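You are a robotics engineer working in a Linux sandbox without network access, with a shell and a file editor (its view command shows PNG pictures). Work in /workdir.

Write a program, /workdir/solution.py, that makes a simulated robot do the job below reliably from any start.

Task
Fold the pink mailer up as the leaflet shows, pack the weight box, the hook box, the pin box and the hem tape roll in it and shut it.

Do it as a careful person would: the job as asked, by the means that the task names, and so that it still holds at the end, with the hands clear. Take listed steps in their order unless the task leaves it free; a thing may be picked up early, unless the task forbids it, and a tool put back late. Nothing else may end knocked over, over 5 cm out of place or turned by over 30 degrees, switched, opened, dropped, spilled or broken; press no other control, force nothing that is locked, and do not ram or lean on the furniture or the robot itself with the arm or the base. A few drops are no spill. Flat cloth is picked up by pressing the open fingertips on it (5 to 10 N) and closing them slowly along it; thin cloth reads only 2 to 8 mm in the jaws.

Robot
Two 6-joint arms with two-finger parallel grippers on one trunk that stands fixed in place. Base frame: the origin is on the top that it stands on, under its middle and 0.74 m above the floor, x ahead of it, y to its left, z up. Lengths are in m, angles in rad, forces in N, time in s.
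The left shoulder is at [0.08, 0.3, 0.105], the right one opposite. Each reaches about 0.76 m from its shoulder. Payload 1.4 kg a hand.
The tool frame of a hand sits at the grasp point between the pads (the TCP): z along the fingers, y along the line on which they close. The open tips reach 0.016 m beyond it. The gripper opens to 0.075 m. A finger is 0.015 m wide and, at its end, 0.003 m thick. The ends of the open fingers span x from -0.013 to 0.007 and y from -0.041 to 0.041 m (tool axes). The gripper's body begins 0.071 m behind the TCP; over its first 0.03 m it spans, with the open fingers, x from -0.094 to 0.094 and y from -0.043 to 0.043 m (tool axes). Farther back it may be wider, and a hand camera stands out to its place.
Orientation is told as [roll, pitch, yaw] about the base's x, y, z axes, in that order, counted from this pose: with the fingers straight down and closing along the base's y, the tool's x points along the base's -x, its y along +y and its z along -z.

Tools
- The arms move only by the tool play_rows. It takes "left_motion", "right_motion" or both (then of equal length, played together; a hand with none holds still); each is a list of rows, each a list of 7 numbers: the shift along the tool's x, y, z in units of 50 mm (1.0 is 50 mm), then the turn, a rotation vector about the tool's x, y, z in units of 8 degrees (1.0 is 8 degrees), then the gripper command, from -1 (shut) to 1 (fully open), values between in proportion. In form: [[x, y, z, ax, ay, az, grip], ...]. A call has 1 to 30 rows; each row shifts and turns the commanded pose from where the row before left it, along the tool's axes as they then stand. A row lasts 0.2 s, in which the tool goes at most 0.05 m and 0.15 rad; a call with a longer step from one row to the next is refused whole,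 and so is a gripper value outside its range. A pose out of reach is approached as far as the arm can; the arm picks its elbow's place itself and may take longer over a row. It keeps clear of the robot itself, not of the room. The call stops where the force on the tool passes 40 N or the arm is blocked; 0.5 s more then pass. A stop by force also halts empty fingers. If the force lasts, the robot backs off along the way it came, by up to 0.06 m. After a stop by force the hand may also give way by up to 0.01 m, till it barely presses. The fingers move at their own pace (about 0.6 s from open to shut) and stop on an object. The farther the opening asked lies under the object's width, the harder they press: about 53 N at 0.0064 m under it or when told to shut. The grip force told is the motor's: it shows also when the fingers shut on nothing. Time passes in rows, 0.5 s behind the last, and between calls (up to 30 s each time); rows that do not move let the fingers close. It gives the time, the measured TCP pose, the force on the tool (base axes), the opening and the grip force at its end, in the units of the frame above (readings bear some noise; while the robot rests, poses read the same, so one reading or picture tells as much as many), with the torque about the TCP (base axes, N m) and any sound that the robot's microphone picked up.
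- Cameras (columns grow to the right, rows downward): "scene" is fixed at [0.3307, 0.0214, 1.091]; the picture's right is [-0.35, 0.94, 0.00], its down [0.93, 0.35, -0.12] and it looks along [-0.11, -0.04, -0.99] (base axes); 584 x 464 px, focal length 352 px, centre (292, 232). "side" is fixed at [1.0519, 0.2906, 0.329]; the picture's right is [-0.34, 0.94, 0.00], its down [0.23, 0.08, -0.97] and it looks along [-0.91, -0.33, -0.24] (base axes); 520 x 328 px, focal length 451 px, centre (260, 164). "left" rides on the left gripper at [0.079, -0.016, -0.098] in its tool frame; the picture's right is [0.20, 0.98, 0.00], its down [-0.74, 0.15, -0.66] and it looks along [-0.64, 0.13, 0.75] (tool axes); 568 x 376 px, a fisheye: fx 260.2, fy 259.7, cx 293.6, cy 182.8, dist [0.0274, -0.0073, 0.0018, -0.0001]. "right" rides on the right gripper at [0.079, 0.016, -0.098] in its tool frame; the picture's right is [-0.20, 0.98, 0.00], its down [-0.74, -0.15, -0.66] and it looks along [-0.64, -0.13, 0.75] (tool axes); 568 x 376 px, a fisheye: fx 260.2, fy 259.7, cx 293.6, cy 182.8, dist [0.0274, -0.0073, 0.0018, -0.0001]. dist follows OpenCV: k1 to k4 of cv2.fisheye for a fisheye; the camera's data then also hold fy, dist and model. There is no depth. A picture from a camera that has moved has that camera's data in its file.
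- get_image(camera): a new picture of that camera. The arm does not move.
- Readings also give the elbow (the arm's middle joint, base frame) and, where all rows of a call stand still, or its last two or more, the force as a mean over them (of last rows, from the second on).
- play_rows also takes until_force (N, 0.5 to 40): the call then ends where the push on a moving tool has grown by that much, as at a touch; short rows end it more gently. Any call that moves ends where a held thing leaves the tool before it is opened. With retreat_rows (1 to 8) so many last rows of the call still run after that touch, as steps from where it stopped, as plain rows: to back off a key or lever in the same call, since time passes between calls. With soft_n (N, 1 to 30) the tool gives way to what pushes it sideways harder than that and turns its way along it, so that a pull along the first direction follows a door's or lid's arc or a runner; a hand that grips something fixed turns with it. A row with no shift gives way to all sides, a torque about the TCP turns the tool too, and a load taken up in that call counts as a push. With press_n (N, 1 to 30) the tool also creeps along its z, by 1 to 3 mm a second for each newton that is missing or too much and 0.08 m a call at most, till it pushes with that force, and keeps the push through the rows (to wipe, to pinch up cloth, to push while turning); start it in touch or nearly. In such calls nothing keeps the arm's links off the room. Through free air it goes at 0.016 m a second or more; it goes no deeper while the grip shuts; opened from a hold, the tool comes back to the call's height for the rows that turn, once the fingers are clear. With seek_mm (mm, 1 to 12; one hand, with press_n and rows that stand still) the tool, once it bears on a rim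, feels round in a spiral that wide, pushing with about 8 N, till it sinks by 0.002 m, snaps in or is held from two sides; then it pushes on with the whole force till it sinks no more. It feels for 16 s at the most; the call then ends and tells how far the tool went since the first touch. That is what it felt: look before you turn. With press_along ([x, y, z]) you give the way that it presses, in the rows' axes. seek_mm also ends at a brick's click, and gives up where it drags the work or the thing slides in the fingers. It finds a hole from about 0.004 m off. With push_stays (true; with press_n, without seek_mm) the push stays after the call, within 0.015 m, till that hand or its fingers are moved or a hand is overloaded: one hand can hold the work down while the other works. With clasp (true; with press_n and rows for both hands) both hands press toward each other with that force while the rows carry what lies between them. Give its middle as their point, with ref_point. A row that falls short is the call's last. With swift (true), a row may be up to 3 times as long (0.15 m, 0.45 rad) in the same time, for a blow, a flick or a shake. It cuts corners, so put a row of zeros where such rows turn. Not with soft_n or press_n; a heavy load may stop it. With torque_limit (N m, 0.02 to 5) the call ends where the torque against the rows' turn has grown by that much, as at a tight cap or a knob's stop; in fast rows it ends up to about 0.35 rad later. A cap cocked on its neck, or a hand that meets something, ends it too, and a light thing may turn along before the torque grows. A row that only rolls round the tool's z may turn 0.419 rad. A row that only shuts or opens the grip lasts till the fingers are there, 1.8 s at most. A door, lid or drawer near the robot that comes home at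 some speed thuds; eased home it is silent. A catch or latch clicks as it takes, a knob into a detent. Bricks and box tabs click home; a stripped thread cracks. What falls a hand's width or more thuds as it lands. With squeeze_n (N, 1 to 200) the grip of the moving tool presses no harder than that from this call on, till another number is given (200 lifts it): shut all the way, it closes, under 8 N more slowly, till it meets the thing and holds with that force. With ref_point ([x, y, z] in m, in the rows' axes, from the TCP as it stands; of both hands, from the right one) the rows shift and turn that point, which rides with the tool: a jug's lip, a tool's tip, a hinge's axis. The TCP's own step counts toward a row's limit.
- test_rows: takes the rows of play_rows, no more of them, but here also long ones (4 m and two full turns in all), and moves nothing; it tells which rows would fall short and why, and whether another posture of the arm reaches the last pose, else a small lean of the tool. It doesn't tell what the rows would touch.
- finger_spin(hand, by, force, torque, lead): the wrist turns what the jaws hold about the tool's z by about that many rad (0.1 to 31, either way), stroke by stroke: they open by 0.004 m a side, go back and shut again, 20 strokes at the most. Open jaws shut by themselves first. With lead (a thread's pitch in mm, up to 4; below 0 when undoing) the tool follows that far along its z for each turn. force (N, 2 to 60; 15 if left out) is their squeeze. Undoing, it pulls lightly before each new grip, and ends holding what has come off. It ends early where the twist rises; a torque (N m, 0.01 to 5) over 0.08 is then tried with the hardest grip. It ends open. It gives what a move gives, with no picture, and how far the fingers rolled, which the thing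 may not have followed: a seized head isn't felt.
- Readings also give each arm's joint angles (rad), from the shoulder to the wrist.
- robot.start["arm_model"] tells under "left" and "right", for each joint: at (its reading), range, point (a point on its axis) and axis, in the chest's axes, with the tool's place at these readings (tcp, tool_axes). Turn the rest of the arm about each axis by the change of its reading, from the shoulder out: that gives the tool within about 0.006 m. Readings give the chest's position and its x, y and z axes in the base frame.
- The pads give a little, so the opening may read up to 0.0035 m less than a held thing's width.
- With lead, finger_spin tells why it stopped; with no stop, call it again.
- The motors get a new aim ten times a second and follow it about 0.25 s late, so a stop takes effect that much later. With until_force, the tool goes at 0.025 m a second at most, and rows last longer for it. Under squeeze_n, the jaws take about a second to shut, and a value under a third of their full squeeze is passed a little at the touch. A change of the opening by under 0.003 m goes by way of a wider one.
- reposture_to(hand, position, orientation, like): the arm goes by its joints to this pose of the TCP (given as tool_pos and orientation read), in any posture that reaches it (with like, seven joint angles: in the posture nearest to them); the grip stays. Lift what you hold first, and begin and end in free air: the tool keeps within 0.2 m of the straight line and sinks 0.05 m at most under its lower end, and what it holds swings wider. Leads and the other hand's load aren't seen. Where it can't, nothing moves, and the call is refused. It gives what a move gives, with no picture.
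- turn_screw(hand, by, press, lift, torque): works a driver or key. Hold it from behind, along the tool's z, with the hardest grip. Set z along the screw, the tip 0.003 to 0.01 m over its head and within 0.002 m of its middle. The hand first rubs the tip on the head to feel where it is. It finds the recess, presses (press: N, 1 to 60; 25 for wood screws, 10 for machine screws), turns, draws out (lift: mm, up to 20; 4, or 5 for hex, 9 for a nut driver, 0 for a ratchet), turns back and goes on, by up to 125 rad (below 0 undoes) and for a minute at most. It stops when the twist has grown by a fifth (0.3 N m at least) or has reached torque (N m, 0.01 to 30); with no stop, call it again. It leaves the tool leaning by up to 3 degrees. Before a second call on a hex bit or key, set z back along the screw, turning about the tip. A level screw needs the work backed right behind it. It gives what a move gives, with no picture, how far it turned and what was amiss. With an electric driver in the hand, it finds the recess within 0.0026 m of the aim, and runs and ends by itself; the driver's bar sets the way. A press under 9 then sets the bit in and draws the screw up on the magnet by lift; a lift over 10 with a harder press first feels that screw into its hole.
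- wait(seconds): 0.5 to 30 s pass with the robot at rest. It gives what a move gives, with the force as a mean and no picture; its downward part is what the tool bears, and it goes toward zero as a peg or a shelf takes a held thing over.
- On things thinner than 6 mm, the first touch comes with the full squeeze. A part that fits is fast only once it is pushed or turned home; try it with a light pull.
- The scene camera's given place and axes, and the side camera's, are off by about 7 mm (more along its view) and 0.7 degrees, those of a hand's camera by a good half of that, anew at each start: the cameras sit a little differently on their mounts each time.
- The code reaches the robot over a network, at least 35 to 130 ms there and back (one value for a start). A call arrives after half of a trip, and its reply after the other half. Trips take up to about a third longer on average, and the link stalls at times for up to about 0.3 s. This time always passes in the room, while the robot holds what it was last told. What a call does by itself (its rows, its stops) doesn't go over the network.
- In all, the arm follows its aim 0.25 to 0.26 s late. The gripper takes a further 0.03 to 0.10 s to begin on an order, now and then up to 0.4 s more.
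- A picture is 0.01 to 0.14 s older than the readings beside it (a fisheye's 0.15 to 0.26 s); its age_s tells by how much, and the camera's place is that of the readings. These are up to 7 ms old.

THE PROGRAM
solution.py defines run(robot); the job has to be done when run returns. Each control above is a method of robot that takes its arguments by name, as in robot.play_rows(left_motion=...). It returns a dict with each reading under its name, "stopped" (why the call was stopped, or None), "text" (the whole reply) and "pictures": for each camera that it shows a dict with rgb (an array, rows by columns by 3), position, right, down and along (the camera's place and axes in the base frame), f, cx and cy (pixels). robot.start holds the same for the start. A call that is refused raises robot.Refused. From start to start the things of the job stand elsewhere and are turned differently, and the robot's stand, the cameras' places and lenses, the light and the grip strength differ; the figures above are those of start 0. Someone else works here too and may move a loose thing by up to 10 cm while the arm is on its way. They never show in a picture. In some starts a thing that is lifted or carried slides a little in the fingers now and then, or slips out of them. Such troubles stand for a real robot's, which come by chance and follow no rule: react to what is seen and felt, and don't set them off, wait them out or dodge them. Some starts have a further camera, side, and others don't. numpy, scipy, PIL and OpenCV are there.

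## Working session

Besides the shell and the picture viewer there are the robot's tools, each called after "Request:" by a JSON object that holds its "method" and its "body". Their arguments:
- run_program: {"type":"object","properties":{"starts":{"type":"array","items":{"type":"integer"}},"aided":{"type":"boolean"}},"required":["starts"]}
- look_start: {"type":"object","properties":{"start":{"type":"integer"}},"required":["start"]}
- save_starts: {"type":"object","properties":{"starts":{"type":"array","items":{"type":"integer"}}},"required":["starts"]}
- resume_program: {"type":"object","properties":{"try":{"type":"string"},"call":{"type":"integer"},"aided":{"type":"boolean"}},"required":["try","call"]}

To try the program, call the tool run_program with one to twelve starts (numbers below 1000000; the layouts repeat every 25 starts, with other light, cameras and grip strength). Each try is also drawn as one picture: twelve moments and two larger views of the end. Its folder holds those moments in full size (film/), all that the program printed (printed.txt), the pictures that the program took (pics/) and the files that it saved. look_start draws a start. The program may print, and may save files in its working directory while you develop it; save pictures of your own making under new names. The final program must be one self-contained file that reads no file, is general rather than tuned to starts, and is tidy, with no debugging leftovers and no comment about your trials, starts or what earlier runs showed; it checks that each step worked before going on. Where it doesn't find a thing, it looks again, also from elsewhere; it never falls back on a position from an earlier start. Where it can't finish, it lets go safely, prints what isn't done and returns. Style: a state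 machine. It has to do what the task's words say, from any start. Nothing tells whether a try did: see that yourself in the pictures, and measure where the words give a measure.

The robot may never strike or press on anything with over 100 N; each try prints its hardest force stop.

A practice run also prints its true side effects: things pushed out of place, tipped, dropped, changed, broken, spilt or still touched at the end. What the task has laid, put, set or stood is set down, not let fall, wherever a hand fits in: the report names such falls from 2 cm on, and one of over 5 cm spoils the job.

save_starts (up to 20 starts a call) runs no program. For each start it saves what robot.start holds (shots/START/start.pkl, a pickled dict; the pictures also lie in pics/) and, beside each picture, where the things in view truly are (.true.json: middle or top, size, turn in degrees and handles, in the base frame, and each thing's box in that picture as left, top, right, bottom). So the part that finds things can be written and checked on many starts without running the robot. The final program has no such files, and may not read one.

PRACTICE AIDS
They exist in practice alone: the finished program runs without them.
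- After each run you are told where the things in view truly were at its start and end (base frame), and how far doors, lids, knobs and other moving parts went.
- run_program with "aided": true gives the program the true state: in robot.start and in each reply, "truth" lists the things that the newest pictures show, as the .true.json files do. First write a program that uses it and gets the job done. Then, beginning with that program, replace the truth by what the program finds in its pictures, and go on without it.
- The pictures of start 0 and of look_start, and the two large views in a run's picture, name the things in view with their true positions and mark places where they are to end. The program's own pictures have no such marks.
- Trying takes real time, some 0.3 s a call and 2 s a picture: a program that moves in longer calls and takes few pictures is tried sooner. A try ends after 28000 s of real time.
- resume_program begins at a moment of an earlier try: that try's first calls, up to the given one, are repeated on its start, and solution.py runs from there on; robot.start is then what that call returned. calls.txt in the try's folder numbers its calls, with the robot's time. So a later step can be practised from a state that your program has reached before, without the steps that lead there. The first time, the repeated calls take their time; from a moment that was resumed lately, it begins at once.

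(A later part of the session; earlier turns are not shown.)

```bash
cd /workdir/src; cat d_sight.py
```

```text
# ---------------------------------------------------------------- seeing the mailer

FIELD = np.radians(60)
UNLIKELY = 1200.0
POST = np.array([(0, 0, 12, 47), (0, 0, 45, 36)] + [(0, 0, z, 25) for z in range(70, 700, 22)], float)
FOOT_BALLS = np.array([(base[0] + x, base[1] + y, 0, 24) for base in BASE.values()
                       for x in (-20, 20) for y in range(-80, 81, 20)], float)
FINGER_ENDS = np.array([(4.5, -39.8, 15), (4.5, 39.8, 15)])
# A hand camera's offsets: the shift and turn of its mount, the joints' bias and the shift of the arm's foot.
CALIBRATION_DOUBT = {'scene': np.r_[5, 5, 9, np.radians([0.42] * 3)],
                     **dict.fromkeys(SIDES, np.r_[[3.0] * 3, np.radians([0.3] * 3 + [2.0] * 6), [2.5] * 3])}


class Picture:
    """A picture, its lens and the camera's place."""

    def __init__(self, camera, data):
        self.camera, self.rgb = camera, np.asarray(data['rgb'], np.float32)
        axes = Rotation.from_matrix(np.column_stack([data['right'], data['down'], data['along']])).as_matrix()
        self.place = self.reported = Frame(axes, 1000 * np.array(data['position']))
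        self.focal, self.centre = vec(data['f'], data.get('fy', data['f'])), vec(data['cx'], data['cy'])
        self.fisheye = np.r_[data['dist'][::-1], 1] if data.get('model') == 'fisheye' else None
        self.shape = self.rgb.shape[:2]
        red, green, blue = cv2.split(cv2.GaussianBlur(self.rgb, (0, 0), 0.6))
        clipped = (red > 248) & (green < 222) & (blue > 0.86 * green)
        self.glaring = camera != 'scene'
        self.tint = (np.where(clipped, np.maximum(red, 1.4 * green), red) + blue - 2 * green) / (0.25 * green + 25)
        self.tint += np.clip((blue - 0.9 * green) / 10, 0, 1) * np.clip((green - 205) / 20, 0, 1) * (red > 246) * self.glaring
        self.pink = np.clip((self.tint - 0.15) / 0.45, 0, 1) * (red < 3.2 * green + 25)
        self.hidden = (red < 60) & (np.abs(self.tint) < 0.3)
        self.wobble = np.r_[[0.4] * 3, np.radians([0.03] * 3)] if camera == 'scene' else np.r_[[3.2] * 3, np.radians([0.6] * 3)]

    def project(self, points, place=None):
        local = (place or self.place).local(points)
        if self.fisheye is None:
            return local[..., :2] / local[..., 2:] * self.focal + self.centre
        off = np.hypot(local[..., 0], local[..., 1]) + 1e-9
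        angle = np.minimum(np.arctan2(off, local[..., 2]), 2.2)
        return local[..., :2] * (angle * np.polyval(self.fisheye, angle ** 2) / off)[..., None] * self.focal + self.centre

    def hide(self, balls):
        """Mark where balls (centre and radius) of the robot may hide something, and what lies outside the lens's field."""
        mask = np.zeros(self.shape, np.uint8)
        if self.fisheye is not None:
            cv2.circle(mask, tuple(int(v) for v in self.centre), int(FIELD * self.focal[0]) + 100, 1, 200)
        local = self.place.local(balls[:, :3])
        away = np.linalg.norm(local, axis=1)
        seen = (away > balls[:, 3] + 25) & (local[:, 2] > 0.1 * away)
        spread = np.tan(np.arcsin(balls[seen, 3] / away[seen])) * (1 if self.fisheye is not None else (away / local[:, 2])[seen])
        for (u, v), radius in zip(self.project(balls[seen, :3]), spread * self.focal[0]):
            cv2.circle(mask, (round(u), round(v)), round(radius) + 2, 1, -1)
        self.covered = mask > 0
        self.hidden = (cv2.dilate(self.hidden.astype(np.uint8), np.ones((3, 3))) | mask) > 0
        self.evidence = np.where(self.hidden & (self.pink < 0.8), 0, 2 * self.pink - 1).astype(np.float32)

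    def sample(self, image, pixels, outside=0):
        pixels = np.float32(pixels).reshape(len(pixels), -1, 2)
        return cv2.remap(image, pixels, None, cv2.INTER_LINEAR, borderMode=cv2.BORDER_CONSTANT, borderValue=outside)

    def from_above(self, frame, half_size, step):
        """Pixels of a grid on a level plane, x along the columns and y along the rows."""
        x, y = np.meshgrid(*(np.arange(-half, half + step / 2, step) for half in half_size))
        return np.float32(self.project(frame(np.dstack([x, y, 0 * x]))))

    def grain(self, point):
        """The size (mm) of a pixel at a point."""
        return np.linalg.norm(point - self.place.p) / self.focal[0]


def edge_marks(spacing):
    """Points along the panels' edges on the flat blank, the edges' directions there, and the panels' numbers."""
    marks = [(a + (b - a) * share, unit(b - a), number) for number, panel in enumerate(PANELS.values())
             for a, b in zip(panel.outline, np.roll(panel.outline, -1, 0))
             for count in [int(np.linalg.norm(b - a) / spacing) + 1] for share in (np.arange(count) + 0.5) / count]
    return [np.array(column) for column in zip(*marks)]


def carried_by(crease, name):
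    return name is not None and (name == crease or carried_by(crease, PANELS[name].parent))


MARKS, MARK_WAYS, MARK_PANELS = edge_marks(7)
CARRIED = np.array([[carried_by(crease, name) for crease in CREASES] for name in PANELS])
RIMS = np.vstack([panel.rim for panel in PANELS.values()])
RIM_PANELS = np.concatenate([[number] * len(panel.rim) for number, panel in enumerate(PANELS.values())])
RIM_ENDS = np.flatnonzero(np.diff(RIM_PANELS)) + 1


def stacked_frames(mailer):
    frames = mailer.panel_frames().values()
    return np.array([frame.R for frame in frames]), np.array([frame.p for frame in frames])


def card_rims(mailer, depth=0.0):
    R, p = stacked_frames(mailer)
    return np.einsum('nij,nj->ni', R[RIM_PANELS], RIMS + EZ * depth) + p[RIM_PANELS]


def silhouette(picture, rims, place=None):
    mask = np.zeros(picture.shape, np.uint8)
    for points in rims:
        for outline in np.split(np.int32(np.round(picture.project(points, place) * 16)), RIM_ENDS):
            cv2.fillPoly(mask, [outline], 1, cv2.LINE_4, 4)
    return mask


def overlap(picture, rims, place=None):
    """How much more pink than other things (square mm) there is where the mailer would be."""
    mask = silhouette(picture, [rims], place)
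    return cv2.mean(picture.evidence, mask)[0] * cv2.countNonZero(mask) * picture.grain(rims[0]) ** 2


def agreement(picture, mailer):
    """The share of the mailer's unhidden outline that is filled with pink, from -1 to 1."""
    evidence = picture.evidence[silhouette(picture, [card_rims(mailer)]) > 0]
    return evidence.sum() / (np.abs(evidence).sum() + 1e-9)


def climb(score, start, doubt, rounds=(1, 0.7, 0.35)):
    """Values near the start for which the score is high, found one at a time."""
    def gain(values):
        return score(values) - 60 * (((values - start) / np.maximum(doubt, 1e-9)) ** 2).sum()

    best, most = start, gain(start)
    for scale in rounds:
        for k in np.flatnonzero(doubt):
            trials = [best + np.eye(len(best))[k] * doubt[k] * scale * share for share in (-2, -1.2, -0.5, 0.5, 1.2, 2)]
            most, best = max([(most, best)] + [(gain(trial), trial) for trial in trials], key=lambda pair: pair[0])
    return best


def outline_errors(picture, mailer, reach):
    """How far (pixels) the pink region's edge lies from the mailer's outline, with the weight of each finding,
    and how the outline moves with the mailer's values and with the camera's place."""
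    R, p = stacked_frames(mailer)
    points = np.einsum('nij,nj->ni', R[MARK_PANELS], MARKS) + p[MARK_PANELS]
    pixels = picture.project(points)
    slopes = np.stack([picture.project(points + axis * 0.1) - pixels for axis in np.eye(3)], 2) * 10
    along = np.einsum('nij,njk,nk->ni', slopes, R[MARK_PANELS], MARK_WAYS)
    length = np.linalg.norm(along, axis=1) + 1e-9
    across = along[:, ::-1] * [1, -1] / length[:, None]
    mark, across = np.tile(np.arange(len(MARKS)), 2), np.vstack([across, -across])
    slope = np.einsum('ni,nij->nj', across, slopes[mark])
    pixels = pixels[mark] + across * np.abs((slope * R[MARK_PANELS[mark], :, 2]).sum(1, keepdims=True)) * CARD / 2
    mask = np.float32(silhouette(picture, [card_rims(mailer, depth) for depth in (-CARD / 2, CARD / 2)]))
    free = picture.sample(mask, pixels[:, None] + across[:, None] * vec(2.2, 4.5)[:, None], 1).max(1) < 0.3
    mark, across, slope, pixels = mark[free], across[free], slope[free], pixels[free]
    if not len(mark):
        return np.zeros(0), np.zeros(0), np.zeros((0, 3 + len(CREASES))), np.zeros((0, 6))

    steps = np.arange(-reach - 3, reach + 3.1, 0.5)
    line = pixels[:, None] + across[:, None] * steps[:, None]
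    pink, hidden = picture.sample(picture.pink, line), picture.sample(np.float32(picture.hidden), line, 1)
    drop = (pink[:, 3:-9] - pink[:, 9:-3]) * (np.maximum(hidden[:, 9:-3], hidden[:, 12:]) < 0.3)
    best = (drop * np.exp(-(steps[6:-6] / reach) ** 2 / 2)).argmax(1)
    rows = np.arange(len(best))[:, None]
    tint = picture.sample(picture.tint, line)[rows, best[:, None] + np.arange(13)]
    fall = np.maximum(tint[:, :-2] - tint[:, 2:], 0) ** 2 + 1e-9
    errors = steps[best + 6] + fall @ np.arange(-2.5, 2.6, 0.5) / fall.sum(1)
    weights = (drop[rows[:, 0], best] > 0.5) * np.minimum(1, length[mark] * 7 / 8)

    points = points[mark]
    axes = np.einsum('nij,nj->ni', R[1:], [PANELS[name].axis for name in CREASES])
    hinges = np.einsum('nij,nj->ni', R[1:], [PANELS[name].hinge for name in CREASES]) + p[1:]
    folding = (np.cross(points[:, None] - hinges, slope[:, None]) * axes).sum(2) * CARRIED[MARK_PANELS[mark]]
    turning = np.cross(points - mailer.frame.p, slope)[:, 2:]
    return (errors, weights, np.hstack([slope[:, :2], np.radians(np.hstack([turning, folding]))]),
            -np.hstack([slope, np.cross(points - picture.place.p, slope)]))


def nudged(place, nudge):
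    """A place shifted, and turned about itself, in the base's axes."""
    return Frame(turn(nudge[3:]) @ place.R, place.p + nudge[:3])


class Eyes:
    """The cameras, with what is known of the errors in their mounts and in the arms' joints."""

    def __init__(self, rig):
        self.rig = rig
        self.offsets = {camera: np.zeros(len(doubt)) for camera, doubt in CALIBRATION_DOUBT.items()}
        self.fingers = {}
        self.lenses = {side: Picture(side, rig.robot.start['pictures'][side]) for side in SIDES}
        self.mounts = {side: rig.read(side).inverse() @ self.lenses[side].reported for side in SIDES}

    def place(self, picture, offsets):
        if picture.camera == 'scene':
            return nudged(picture.reported, offsets)
        mount = self.mounts[picture.camera]
        joints = joints_of(picture.camera, picture.reported @ mount.inverse())
        return Frame(p=offsets[12:]) @ tool_frame(picture.camera, joints + offsets[6:12]) @ nudged(mount, offsets[:6])

    def find_fingers(self, pictures):
        """Where the open fingers' ends are in a hand's pictures: what stays dark in all of them."""
        side, found = pictures[0].camera, []
        bright = np.max([picture.rgb.sum(2) for picture in pictures], 0)
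        for end in pictures[0].project(FINGER_ENDS, self.mounts[side]):
            grid = np.mgrid[-30:30:0.5, -30:30:0.5].transpose(1, 2, 0) + end
            values = pictures[0].sample(bright, grid)
            dark = grid[values < np.percentile(values, (3, 40)).mean()]
            found.append(dark[dark[:, 1] < dark[:, 1].min() + 1.6].mean(0))
        self.fingers[side] = np.array(found)

    def finger_errors(self, side):
        """How far (pixels) the fingers' ends are from where they should show, and how they move with the offsets."""
        offsets = self.offsets[side]
        here, *there = (self.lenses[side].project(FINGER_ENDS, nudged(self.mounts[side], (offsets + step)[:6])).ravel()
                        for step in np.eye(len(offsets) + 1, len(offsets), -1) * 1e-4)
        return self.fingers[side].ravel() - here, (np.array(there) - here).T * 1e4

    def take(self, camera, data=None):
        picture = Picture(camera, data or self.rig.call('get_image', camera=camera)['pictures'][camera])
        picture.place = self.place(picture, self.offsets[camera])
        arms = [np.c_[arm_balls(side, self.rig.joints(side), self.rig.gap(side))[0], RADII + (1 if side == camera else 6)]
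                for side in SIDES]
        if camera != 'scene':
            own = SIDES.index(camera)
            tool = picture.place @ nudged(self.mounts[camera], self.offsets[camera][:6]).inverse()
            arms[own] = np.c_[tool(hand_balls(camera, self.rig.gap(camera))[0]),
                              RADII[:HAND_COUNT] + 1][:-len(CAMERA)]
        picture.hide(np.vstack(arms + [POST, FOOT_BALLS]))
        return picture

    def calibration_slopes(self, picture):
        """How the camera's place changes with each of its offsets."""
        offsets = self.offsets[picture.camera]
        here = self.place(picture, offsets)
        there = [self.place(picture, offsets + step) for step in np.eye(len(offsets)) * 1e-4]
        return np.array([np.r_[place.p - here.p, turn_vector(place.R @ here.R.T)] for place in there]).T * 1e4

    def settle(self, pictures, mailer, expected, doubt, calibrating=False, reaches=(9, 7, 5, 4, 3, 3, 3)):
        """Fit the mailer's outline to the pictures' edges, and with `calibrating` the cameras' and joints' offsets too.

        Each picture's place may wobble a little. Returns the mailer and how uncertain each of its values remains.
        """
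        cameras = list(self.offsets) if calibrating else []
        doubts = [doubt] + [CALIBRATION_DOUBT[camera] for camera in cameras] + [picture.wobble for picture in pictures]
        spans = np.split(np.arange(sum(map(len, doubts))), np.cumsum([len(part) for part in doubts])[:-1])
        prior = np.diag(1 / np.maximum(np.concatenate(doubts), 1e-4) ** 2)
        for reach in reaches:
            centres = [self.place(picture, self.offsets[picture.camera]) for picture in pictures]
            wobbles = [np.r_[picture.place.p - centre.p, turn_vector(picture.place.R @ centre.R.T)]
                       for picture, centre in zip(pictures, centres)]
            now = np.concatenate([mailer.values - expected.values] + [self.offsets[camera] for camera in cameras] + wobbles)
            now[2] = wrap(now[2])
            findings = []
            for picture, span in zip(pictures, spans[1 + len(cameras):]):
                errors, weights, by_mailer, by_camera = outline_errors(picture, mailer, reach)
                slopes = np.zeros((len(errors), len(now)))
                slopes[:, spans[0]], slopes[:, span] = by_mailer, by_camera
                if calibrating:
                    slopes[:, spans[1 + cameras.index(picture.camera)]] = by_camera @ self.calibration_slopes(picture)
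                findings.append((errors, weights, slopes))
            for side in self.fingers if calibrating else ():
                errors, slopes = self.finger_errors(side)
                findings.append((errors / 5, np.full(4, 100.0), slopes / 5 @ np.eye(len(now))[spans[1 + cameras.index(side)]]))
            errors, weights, slopes = (np.concatenate(column) for column in zip(*findings))
            step = np.zeros(len(now))
            for _ in range(4):
                trusted = slopes.T * weights / (1 + ((errors - slopes @ step) / (reach / 3)) ** 2) / 1.5 ** 2
                information = trusted @ slopes + prior
                step = np.linalg.solve(information, trusted @ errors - prior @ now)
            mailer = Mailer.of(mailer.values + step[spans[0]])
            for camera, span in zip(cameras, spans[1:]):
                self.offsets[camera] = self.offsets[camera] + step[span]
            for picture, wobble, span in zip(pictures, wobbles, spans[1 + len(cameras):]):
                picture.place = nudged(self.place(picture, self.offsets[picture.camera]), wobble + step[span])
        self.note = [(round(float(w.sum())), round(float(np.median(np.abs(e[w > 0]))), 2) if w.any() else None) for e, w, _ in findings]
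        return mailer, np.sqrt(np.diag(np.linalg.inv(information)))[spans[0]]

    def search(self, picture, mailer, yaws):
        """The place anywhere in the scene picture at which the mailer, folded as it is, fits best."""
        small, best = cv2.resize(picture.evidence, None, fx=0.5, fy=0.5, interpolation=cv2.INTER_AREA), (-np.inf,)
        padded = cv2.copyMakeBorder(small, *[60] * 4, cv2.BORDER_CONSTANT)
        middle = picture.place.p - picture.place.R[:, 2] * picture.place.p[2] / picture.place.R[2, 2]
        for yaw in yaws:
            mask = silhouette(picture, [card_rims(mailer.moved(Frame.flat(*middle[:2], yaw)))])
            left, top, width, height = cv2.boundingRect(mask)
            stamp = cv2.resize(np.float32(mask[top:top + height, left:left + width]), None, fx=0.5, fy=0.5, interpolation=cv2.INTER_AREA)
            _, score, _, corner = cv2.minMaxLoc(cv2.matchTemplate(padded, stamp, cv2.TM_CCORR))
            best = max(best, (score, yaw, *(picture.project(middle) + 2 * (vec(*corner) - 60) - (left, top))))
        ray = picture.place.R @ np.r_[(best[2:] - picture.centre) / picture.focal, 1]
        return mailer.moved(Frame.flat(*(picture.place.p - ray * picture.place.p[2] / ray[2])[:2], best[1]))

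    def fit(self, pictures, guesses, doubt):
        """The mailer as the pictures show it, near the best of some guesses; the first guess is the likeliest."""
        def score(values):
            rims = card_rims(Mailer.of(values))
            return sum(overlap(picture, rims) for picture in pictures)

        coarse = np.where(doubt > np.r_[3, 3, 1.5, [5] * len(CREASES)], doubt, 0)
        found = [climb(score, guess.values, coarse) for guess in guesses]
        best = np.argmax([score(values) - UNLIKELY * bool(rank) for rank, values in enumerate(found)])
        mailer = Mailer.of(found[best])
        rims = card_rims(mailer)
        for picture in pictures:
            if picture.camera != 'scene':
                centre = self.place(picture, self.offsets[picture.camera])
                shift = climb(lambda shift: overlap(picture, rims, Frame(p=shift) @ centre), np.zeros(3), picture.wobble[:3])
                picture.place = Frame(p=shift) @ centre
        return self.settle(pictures, mailer, guesses[best], doubt)[0]

    def track(self, pictures, guesses, doubt):
        """Like `fit`, but the mailer is looked for all over the table if it is not where it should be."""
        scene, mailer = pictures[0], self.fit(pictures, guesses, doubt)
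        self.more = round(agreement(scene, mailer), 2)
        if agreement(scene, mailer) < 0.88:
            yaws = guesses[0].frame.yaw + np.arange(-60, 61, 8)
            elsewhere = [self.search(scene, guess, yaws) for guess in guesses]
            other = self.fit(pictures, elsewhere, np.r_[12, 12, 5, np.where(doubt[3:] > 5, 20, doubt[3:])])
            gain = overlap(scene, card_rims(other)) - overlap(scene, card_rims(mailer))
            return other if gain > UNLIKELY else self.fit(pictures, guesses, doubt)
        return mailer

    def stray(self, picture):
        """How far a fitted picture shows its hand's fingertips to be from where the joints put them."""
        centre = self.place(picture, self.offsets[picture.camera])
        tip = (centre @ self.mounts[picture.camera].inverse())(TIP)
        return picture.place(centre.local(tip)) - tip

    def inform_arm(self, side, stray=0.0):
        self.rig.correct(side, self.offsets[side][6:12], self.offsets[side][12:] + stray)

    def calibrate(self, pictures, blank):
        """Find the errors of cameras and joints from pictures of the flat blank."""
        rims = card_rims(blank)
        for side in SIDES:
            self.find_fingers([picture for picture in pictures if picture.camera == side])
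        for picture in pictures:
            if picture.camera != 'scene':
                def turned(degrees):
                    return picture.place @ Frame(turn(np.radians(degrees)))
                picture.place = turned(climb(lambda degrees: overlap(picture, rims, turned(degrees)), np.zeros(3), np.full(3, 4.0),
                                             (1, 0.6, 0.4, 0.2)))
        doubt = np.r_[20, 20, 2, [0] * len(CREASES)]
        wobbles = [picture.wobble * (1 if picture.camera == 'scene' else 0.35) for picture in pictures]
        for picture in pictures:
            picture.wobble = np.r_[[15.0] * 3, np.radians([5.0] * 3)]
            self.settle([picture], blank, blank, 0 * doubt, reaches=(14, 10, 7, 5, 4))
        for picture, wobble in zip(pictures, wobbles):
            picture.wobble = wobble
        blank, _ = self.settle(pictures, blank, blank, doubt, True, (6, 6, 5, 4, 3, 3))
        for side in SIDES:
            self.inform_arm(side)
        return blank

    def showing(self, side, pose, points):
        """The share of some points that a hand's camera would have in clear view from a pose."""
        lens = self.lenses[side]
        u, v = (lens.project(points, pose @ self.mounts[side]) - lens.centre).T
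        return np.mean((v > 15 - lens.centre[1]) & (v < 15 + 0.5 * np.abs(u)) & (np.hypot(u, v) < 0.95 * FIELD * lens.focal[0]))
```

```bash
cd /workdir/src; cat dev_rig.py dev_job.py x4.py mk.sh oo.sh tl.py pv.py; cat /tmp/f1.py; ls /workdir /workdir/tries 2>/dev/null | head -50
```

```text
import pickle, builtins, time, base64, zlib, traceback
_out = open('out.txt', 'w')
def print(*a, **k):
    builtins.print(*a, **k, file=_out, flush=True)
np.set_printoptions(precision=1, suppress=True, linewidth=200)
LOG = []; LOOKS = []; STATE = None
SHORT = {n: ''.join(w[0] for w in n.split()) if n != 'lid' else 'lid' for n in CREASES}
def plain(o):
    """Objects as builtins, so that they pickle anywhere."""
    if isinstance(o,(Frame,Mailer,Aim)): return ('@',type(o).__name__,plain(o.__dict__))
    if isinstance(o,Grip): return ('@','Grip',all_grips().index(o))
    if isinstance(o,np.ndarray): return ('@','a',o.tolist())
    if isinstance(o,np.generic): return o.item()
    if isinstance(o,dict): return {k:plain(v) for k,v in o.items()}
    if isinstance(o,(list,tuple)): return type(o)(plain(v) for v in o)
    return o
def unplain(o):
    if isinstance(o,tuple) and o[:1]==('@',):
        if o[1]=='a': return np.array(o[2])
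        if o[1]=='Grip': return all_grips()[o[2]]
        x=object.__new__(globals()[o[1]]); x.__dict__.update(unplain(o[2])); return x
    if isinstance(o,dict): return {k:unplain(v) for k,v in o.items()}
    if isinstance(o,(list,tuple)): return type(o)(unplain(v) for v in o)
    return o
def all_grips(): return FRONT_GRIPS+STEEP_GRIPS+sum(EAR_GRIPS.values(),[])+sum(END_GRIPS.values(),[])+sum(TUCK_GRIPS.values(),[])
class Spy:
    """Wraps the robot: logs every call and keeps the newest truth."""
    def __init__(self, robot):
        self.robot, self.start, self.Refused = robot, robot.start, robot.Refused
        self.job = None; self.n = 0; self.angles = dict.fromkeys(CREASES, 0.0); self.things = {}; self.fresh = set(); self.last = robot.start; self.G=Frame(); self.number=0
        if STATE: self.__dict__.update(unplain(STATE['spy'])); self.start={**STATE['last'],**robot.start,'pictures':{c:dict(d,rgb=np.zeros(d['shape'])) for c,d in STATE['lens'].items()}}; self.last=self.start
        self.take(robot.start); LOG.append(dict(n=self.n, name='start', r=self.start))
    def take(self, r):
        for t in r.get('truth') or []:
            self.things[t['name']] = t
            if t['name'].startswith('pink') and 'now' in t: self.angles[t['name'][12:]] = t['now']; self.fresh.add(t['name'][12:])
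    def __getattr__(self, name):
        def call(**kw):
            r = getattr(self.robot, name)(**kw); self.n += 1
            if 'left_tool_pos' in r: self.last = r; self.fresh = set()
            self.take(r); slim={k:v for k,v in r.items() if k not in('truth','text')}
            if name=='get_image': slim['pictures']={c:dict(d,rgb=cv2.imencode('.png',np.asarray(d['rgb']),[cv2.IMWRITE_PNG_COMPRESSION,1])[1].tobytes()) for c,d in r['pictures'].items()}
            LOG.append(dict(n=self.n, name=name, kw=kw, r=slim, last={k:v for k,v in self.last.items() if k not in('truth','text','pictures')}, angles=dict(self.angles), fresh=set(self.fresh), state=self.state()))
            odd = [k + ': ' + str(r[k])[:150] for k in r if not (k.startswith(('left_', 'right_', 'chest')) or 'joints allow' in k or k in ('text', 't', 'truth', 'pictures', 'stopped', 'stops so far', 'arm_model', 'taken'))]
            if r.get('stopped') or odd: print('   !', self.n, r.get('stopped'), odd)
            return r
        return call
    def state(self):
        j=self.job; pick=lambda o,*skip:plain({k:v for k,v in o.__dict__.items() if k not in skip and not callable(v) or isinstance(v,Frame)})
        return dict(job=pick(j,'rig','eyes'),rig=pick(j.rig,'robot','reply','random'),eyes=pick(j.eyes,'rig','lenses'),
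            spy=plain(dict(n=self.n,G=self.G,number=self.number,angles=self.angles,things={k:v for k,v in self.things.items() if k in ('pink mailer','notions order tray') or k in NOTIONS})))
    def mailer(self):
        t = self.things['pink mailer']
        return Mailer(self.G@Frame.flat(t['centre'][0] * 1e3, t['centre'][1] * 1e3, t['yaw']), self.angles)
    def tell(self, tag='', only=None):
        t = self.things.get('pink mailer')
        if t: print(f'  [{self.n} t={self.last["t"]:.0f}] {tag}', [round(v * 1e3) for v in t['centre'][:2]], t['yaw'], 'tilt', t['tilt'], ' '.join(f'{SHORT[k]}={v:.0f}' for k, v in self.angles.items() if abs(v) > 1.5 and k in self.fresh and (only is None or k in only)))
def run(robot):
    spy = Spy(robot)
    try:
        main(spy)
    except Exception:
        print(traceback.format_exc()[-900:])
    finally:
        pickle.dump(LOG, open('log.pkl', 'wb')); pickle.dump(LOOKS, open('looks.pkl', 'wb'))
def dev_job(spy,truthful=True,slow=False):
    job=spy.job=Job(spy); rig,eyes=job.rig,job.eyes; fake=isinstance(spy.robot,globals().get('Fake',int))
    if STATE:
        for o,k in ((job,'job'),(rig,'rig'),(eyes,'eyes')): o.__dict__.update(unplain(STATE[k]))
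    shown=dict(spy.angles); real_track=getattr(eyes,'track',None); real_calibrate=eyes.calibrate; real_spot=job.spot
    true=lambda n:spy.G@Frame(about(EZ,spy.things[n]['yaw']),vec(*spy.things[n]['centre'][:2],spy.things[n].get('foot_top_z',[0])[0])*1e3)
    def track(pictures,expected,doubt,*a,**k):
        if fake: return expected[0]
        if 'pink mailer' not in spy.things: return real_track(pictures,expected,doubt,*a,**k)
        truth=spy.mailer(); got=real_track(pictures,expected,doubt,*a,**k)
        LOOKS.append(plain(dict(n=spy.n,cameras=[p.camera for p in pictures],expected=expected,doubt=doubt,truth=truth,fresh=sorted(spy.fresh),got=got,number=spy.number,a=a,k=k)))
        changed=[n for n in spy.fresh if abs(spy.angles[n]-shown[n])>4]; shown.update({n:spy.angles[n] for n in changed})
        if truthful:
            if changed or slow: spy.tell('',None if slow else changed)
            return Mailer(truth.frame,{**expected[0].angles,**{n:truth.angles[n] for n in spy.fresh}})
        d=truth.frame.inverse()@got.frame; bad={SHORT[n]:round(got.angles[n]-truth.angles[n]) for n in spy.fresh if abs(got.angles[n]-truth.angles[n])>8}
        off=np.linalg.norm(d.p)>4.5 or abs(d.yaw)>2
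        if changed or bad or off or slow: spy.tell((f'OFF {d.p[:2]} {d.yaw:.1f} ' if off else '')+(str(bad) if bad else ''),None if slow else changed)
        return got
    eyes.track=track
    if fake: eyes.stray=lambda p:np.zeros(3)
    def calibrate(pictures,blank):
        if not fake: blank=real_calibrate(pictures,blank)
        if 'pink mailer' in spy.things:
            if fake: return spy.mailer()
            d=spy.mailer().frame; spy.G=blank.frame@d.inverse(); print('   gauge',blank.frame.p[:2]-d.p[:2],round(spy.G.yaw,1),'edges',min(n for n,_ in eyes.note[:-2]),max(e or 9 for _,e in eyes.note[:-2]),*[np.degrees(rig.bias[c]).round().astype(int).tolist() for c in SIDES])
        return blank
    eyes.calibrate=calibrate
    def spot(name,pictures,near,reach):
        if fake: job.notions[name]=moved.get(name) or true(name); NOTIONS[name].score=1; return True
        found=real_spot(name,pictures,near,reach)
        if name in spy.things:
            d=true(name).inverse()@job.notions[name] if found else None
            if not found or np.linalg.norm(d.p[:2])>4 or spy.things[name]['tilt']>3: print('    spot',spy.n,name,pictures[0].camera,found and d.p[:2],round(NOTIONS[name].score,2),'tilt',spy.things[name]['tilt'],job.mailer.frame.local(true(name).p).round())
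        return found
    job.spot=spot; moved={}; real_transfer=job.transfer
    def transfer(name,*a): real_transfer(name,*a); moved[name]=job.notions[name]
    job.transfer=transfer
    if fake:
        globals()['find_tray']=lambda pictures:Frame.flat(*true('notions order tray').p[:2],spy.things['notions order tray']['yaw'])
        spy.robot.job=job
        def follow(stages,*a,**k):
            for aims in stages: rig.play(rig.paired_rows(aims))
        rig.follow=follow
    R=lambda:job.mailer.frame.R.T
    def run(side,aims):
        for k,a in enumerate(aims):
            rig.move(side,[a]); spy.tell(f'{k} err {R()@(rig.pose(side)(TIP)-a.pose(TIP))} load {R()@rig.load(side)} |{np.linalg.norm(a.push):.1f}|')
    def together(aims):
        rig.play(rig.paired_rows(aims),True); side=next(iter(aims)); a=aims[side]
        spy.tell(f'err {R()@(rig.pose(side)(TIP)-a.pose(TIP))} load {R()@rig.load(side)} ff {R()@a.push} gap {a.gap:.0f}/{rig.gap(side):.1f}')
    rig.watch=lambda lags,extra: slow and spy.tell(' '.join(f'{s[0]} lag {R()@l} x {R()@extra[s]} ff {R()@(rig.told[s].push-extra[s])}' for s,l in lags.items()))
    if slow and not fake: job.together=together; job.run=run
    return job
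def dev_states(spy,job,until=None,tries=3):
    states=states_of(job)
    for k,s in enumerate(states):
        def act(k=k,a=s.act,s=s):
            spy.number=k; print('   @',k,spy.n,round(spy.last['t']))
            if type(spy.robot).__name__=='Fake' and s.tries==1: spy.robot.keep(spy)
            try: a()
            except Trouble as e: print('   in',[x.name for x in traceback.extract_tb(e.__traceback__)][2:]); raise
        s.act=act
        if k<spy.number and not any(s.name in t.needs for t in states[spy.number:]): s.done=lambda:True
    left=work_through(job,states[:until],tries); print('LEFT',[s.name for s in left][:1])
    if 'pink mailer' in spy.things and not type(spy.robot).__name__=='Fake':
        F=spy.mailer().frame; spy.fresh=set(CREASES); spy.tell('END'); print('    ',[(n[:4],F.local(spy.G(np.array(t['centre'])*1e3)).round().astype(int).tolist(),t['tilt']) for n,t in spy.things.items() if n in NOTIONS])
def main(spy):
    job=dev_job(spy,False); dev_states(spy,job,tries=2); job.clear_hands()
#!/bin/bash
# mk.sh xN.py [RUN CALL]
cd /workdir/src; cat [a-z]_*.py dev_rig.py dev_job.py $1 > ../solution.py
[ -n "$2" ] && python3 - $2 $3 >> ../solution.py <<'EOP'
import sys,pickle,glob,numpy as np
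L=pickle.load(open(glob.glob(f'../runs/{sys.argv[1]}*/log.pkl')[0],'rb')); e=[e for e in L if e['n']==int(sys.argv[2])][0]
lens={c:{**{k:np.asarray(v).tolist() for k,v in d.items() if k!='rgb'},'shape':list(np.shape(d['rgb']))} for c,d in L[0]['r']['pictures'].items()}
print('STATE =',repr({**e['state'],'lens':lens,'last':{k:np.asarray(v).tolist() for k,v in e['last'].items() if k!='arm_model'}}))
EOP
python3 -m py_compile ../solution.py
#!/bin/bash
# oo.sh RUN start... : compact out.txt
r=$1; shift
for n in "$@"; do echo "== $n"; cat /workdir/runs/${r}_start$n/out.txt | grep -vE "^   (stroke|press|way|legs|hold|grip|backstop|carry|seen)" | sed -E "s/ +/ /g; s/\[ /[/g; s/ \]/]/g; s/ t=[0-9]+\]/]/; s/ tilt 0//; s/([0-9])\.[0-9]?([] ])/\1\2/g; s/'[a-z]+': -?([0-9]|1[0-4])(, |\})/\2/g; s/\{(, )*/{/; s/(, )+/,/g; s/\{\} //; s/'//g" | grep -vE "^ \[[0-9]+\] (\{.*\} )?\[[-0-9,]+\] -?[0-9]+ (tilt 1 )?$" | awk '/^[a-z]/{printf "\n%s",$0;next} /^ @/{printf " @%s",$3;next} {printf " |%s",$0}' | sed -E 's/ +/ /g; s/fold (in|up) the //; s/station [0-9]+ /st /g' | cut -c1-${W:-600}; echo; done
"""tl.py RUN_START a b [creases]: per call, true angles and the fingertips in the mailer's frame."""
exec(open('/workdir/src/lib.py').read())
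exec(open('/workdir/src/dev_rig.py').read().split("class Spy")[0].replace("_out = open('out.txt', 'w')","_out=sys.stdout"))
def load(run): return pickle.load(open(glob.glob(f'/workdir/runs/{run.replace("_","_start")}/log.pkl')[0],'rb'))
def state_of(e):
    st=unplain(e['state']); rig=Rig.__new__(Rig); rig.__dict__.update(st['rig']); rig.reply=e['last']; t=st['spy']['things']['pink mailer']
    return st,rig,Mailer(st['spy']['G']@Frame.flat(t['centre'][0]*1e3,t['centre'][1]*1e3,t['yaw']),e['angles']),t
if __name__=='__main__':
    L=load(sys.argv[1]); a,b=map(int,sys.argv[2:4]); names=sys.argv[4].split(','); sides=[s for s in SIDES if s[0] in (sys.argv[5:] or ['lr'])[0]]
    I=lambda v:' '.join('%d'%round(x) for x in v)
    for e in L:
        if a<=e['n']<=b and e['name'] not in('get_image','start'):
            st,rig,m,t=state_of(e); F=m.frame
            print(e['n'],I([*F.p[:2],F.yaw]),'t%d'%t['tilt'] if t['tilt'] else '',' '.join(f"{SHORT[n]}={e['angles'][n]:.0f}"+'?'*(n not in e['fresh']) for n in CREASES if SHORT[n] in names),
              *[f"| {s[0]} {I(F.local(rig.pose(s)(TIP)))} ({I(F.R.T@rig.lag(s))}) F {I(F.R.T@rig.load(s))} g{rig.gap(s):.0f}" for s in sides],e['r'].get('heard','') , 'STOP'*bool(e['r'].get('stopped')))
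"""pv.py RUN_START n n ...: pictures with the true mailer drawn on them."""
__name__='x'; exec(open('/workdir/src/tl.py').read())
def eyes_at(L,e):
    st,rig,m,t=state_of(e); rig.robot=Still(L[0]['r']); eyes=Eyes.__new__(Eyes); eyes.__dict__.update(st['eyes']); eyes.rig=rig
    if 'lenses' not in L[0]: L[0]['lenses']={s:Picture(s,L[0]['r']['pictures'][s]) for s in SIDES}
    eyes.lenses=L[0]['lenses']; return eyes,m,st
def picture_at(L,n):
    e=L[n]; eyes,m,st=eyes_at(L,e); (c,d),=e['r']['pictures'].items()
    return eyes.take(c,dict(d,rgb=cv2.imdecode(np.frombuffer(d['rgb'],'u1'),1))),m,eyes
if sys.argv[0].endswith('pv.py'):
    L=load(sys.argv[1]); ims=[]
    for n in sys.argv[2:]:
        p,m,_=picture_at(L,int(n)); ims.append(draw(p,m))
    sheet(ims,min(3,len(ims)))
__name__='x'; exec(open('/workdir/src/tl.py').read())
for run in sys.argv[1:]:
    L=load(run)
    for k,e in enumerate(L):
        if e['name']!='play_rows': continue
        st=e['state']; 
        for s in SIDES:
            told=unplain(st['rig']['told'][s])
            if abs(told.gap-5)<.01 and abs(told.push[2]+12)<.1:
                print(run,s,e['n'])
                for j in (-9,-8,-7,-6,-5,-2,-1,0):
                    x=L[k+j]; _,rig,m,t=state_of(x); A=x['angles']; o,w,i=[A[n] for n in flap_parts(s)]
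                    foot=98+65.5*cosd(o)+7*cosd(o+w)+66.7*cosd(o+w+i); z=1.5+65.5*sind(o)+7*sind(o+w)+66.7*sind(o+w+i)
                    print(f"   {o:.1f} {w:.1f} {i:.1f} tab {foot:.1f} {z:.1f} tip",(m.frame.local(rig.pose(s)(TIP))*[END[s],1,1]).round(),'g%.1f'%rig.gap(s),x['r'].get('heard',''))
/workdir:
__pycache__
dev
pics
runs
shots
solution.py
src
start0
```

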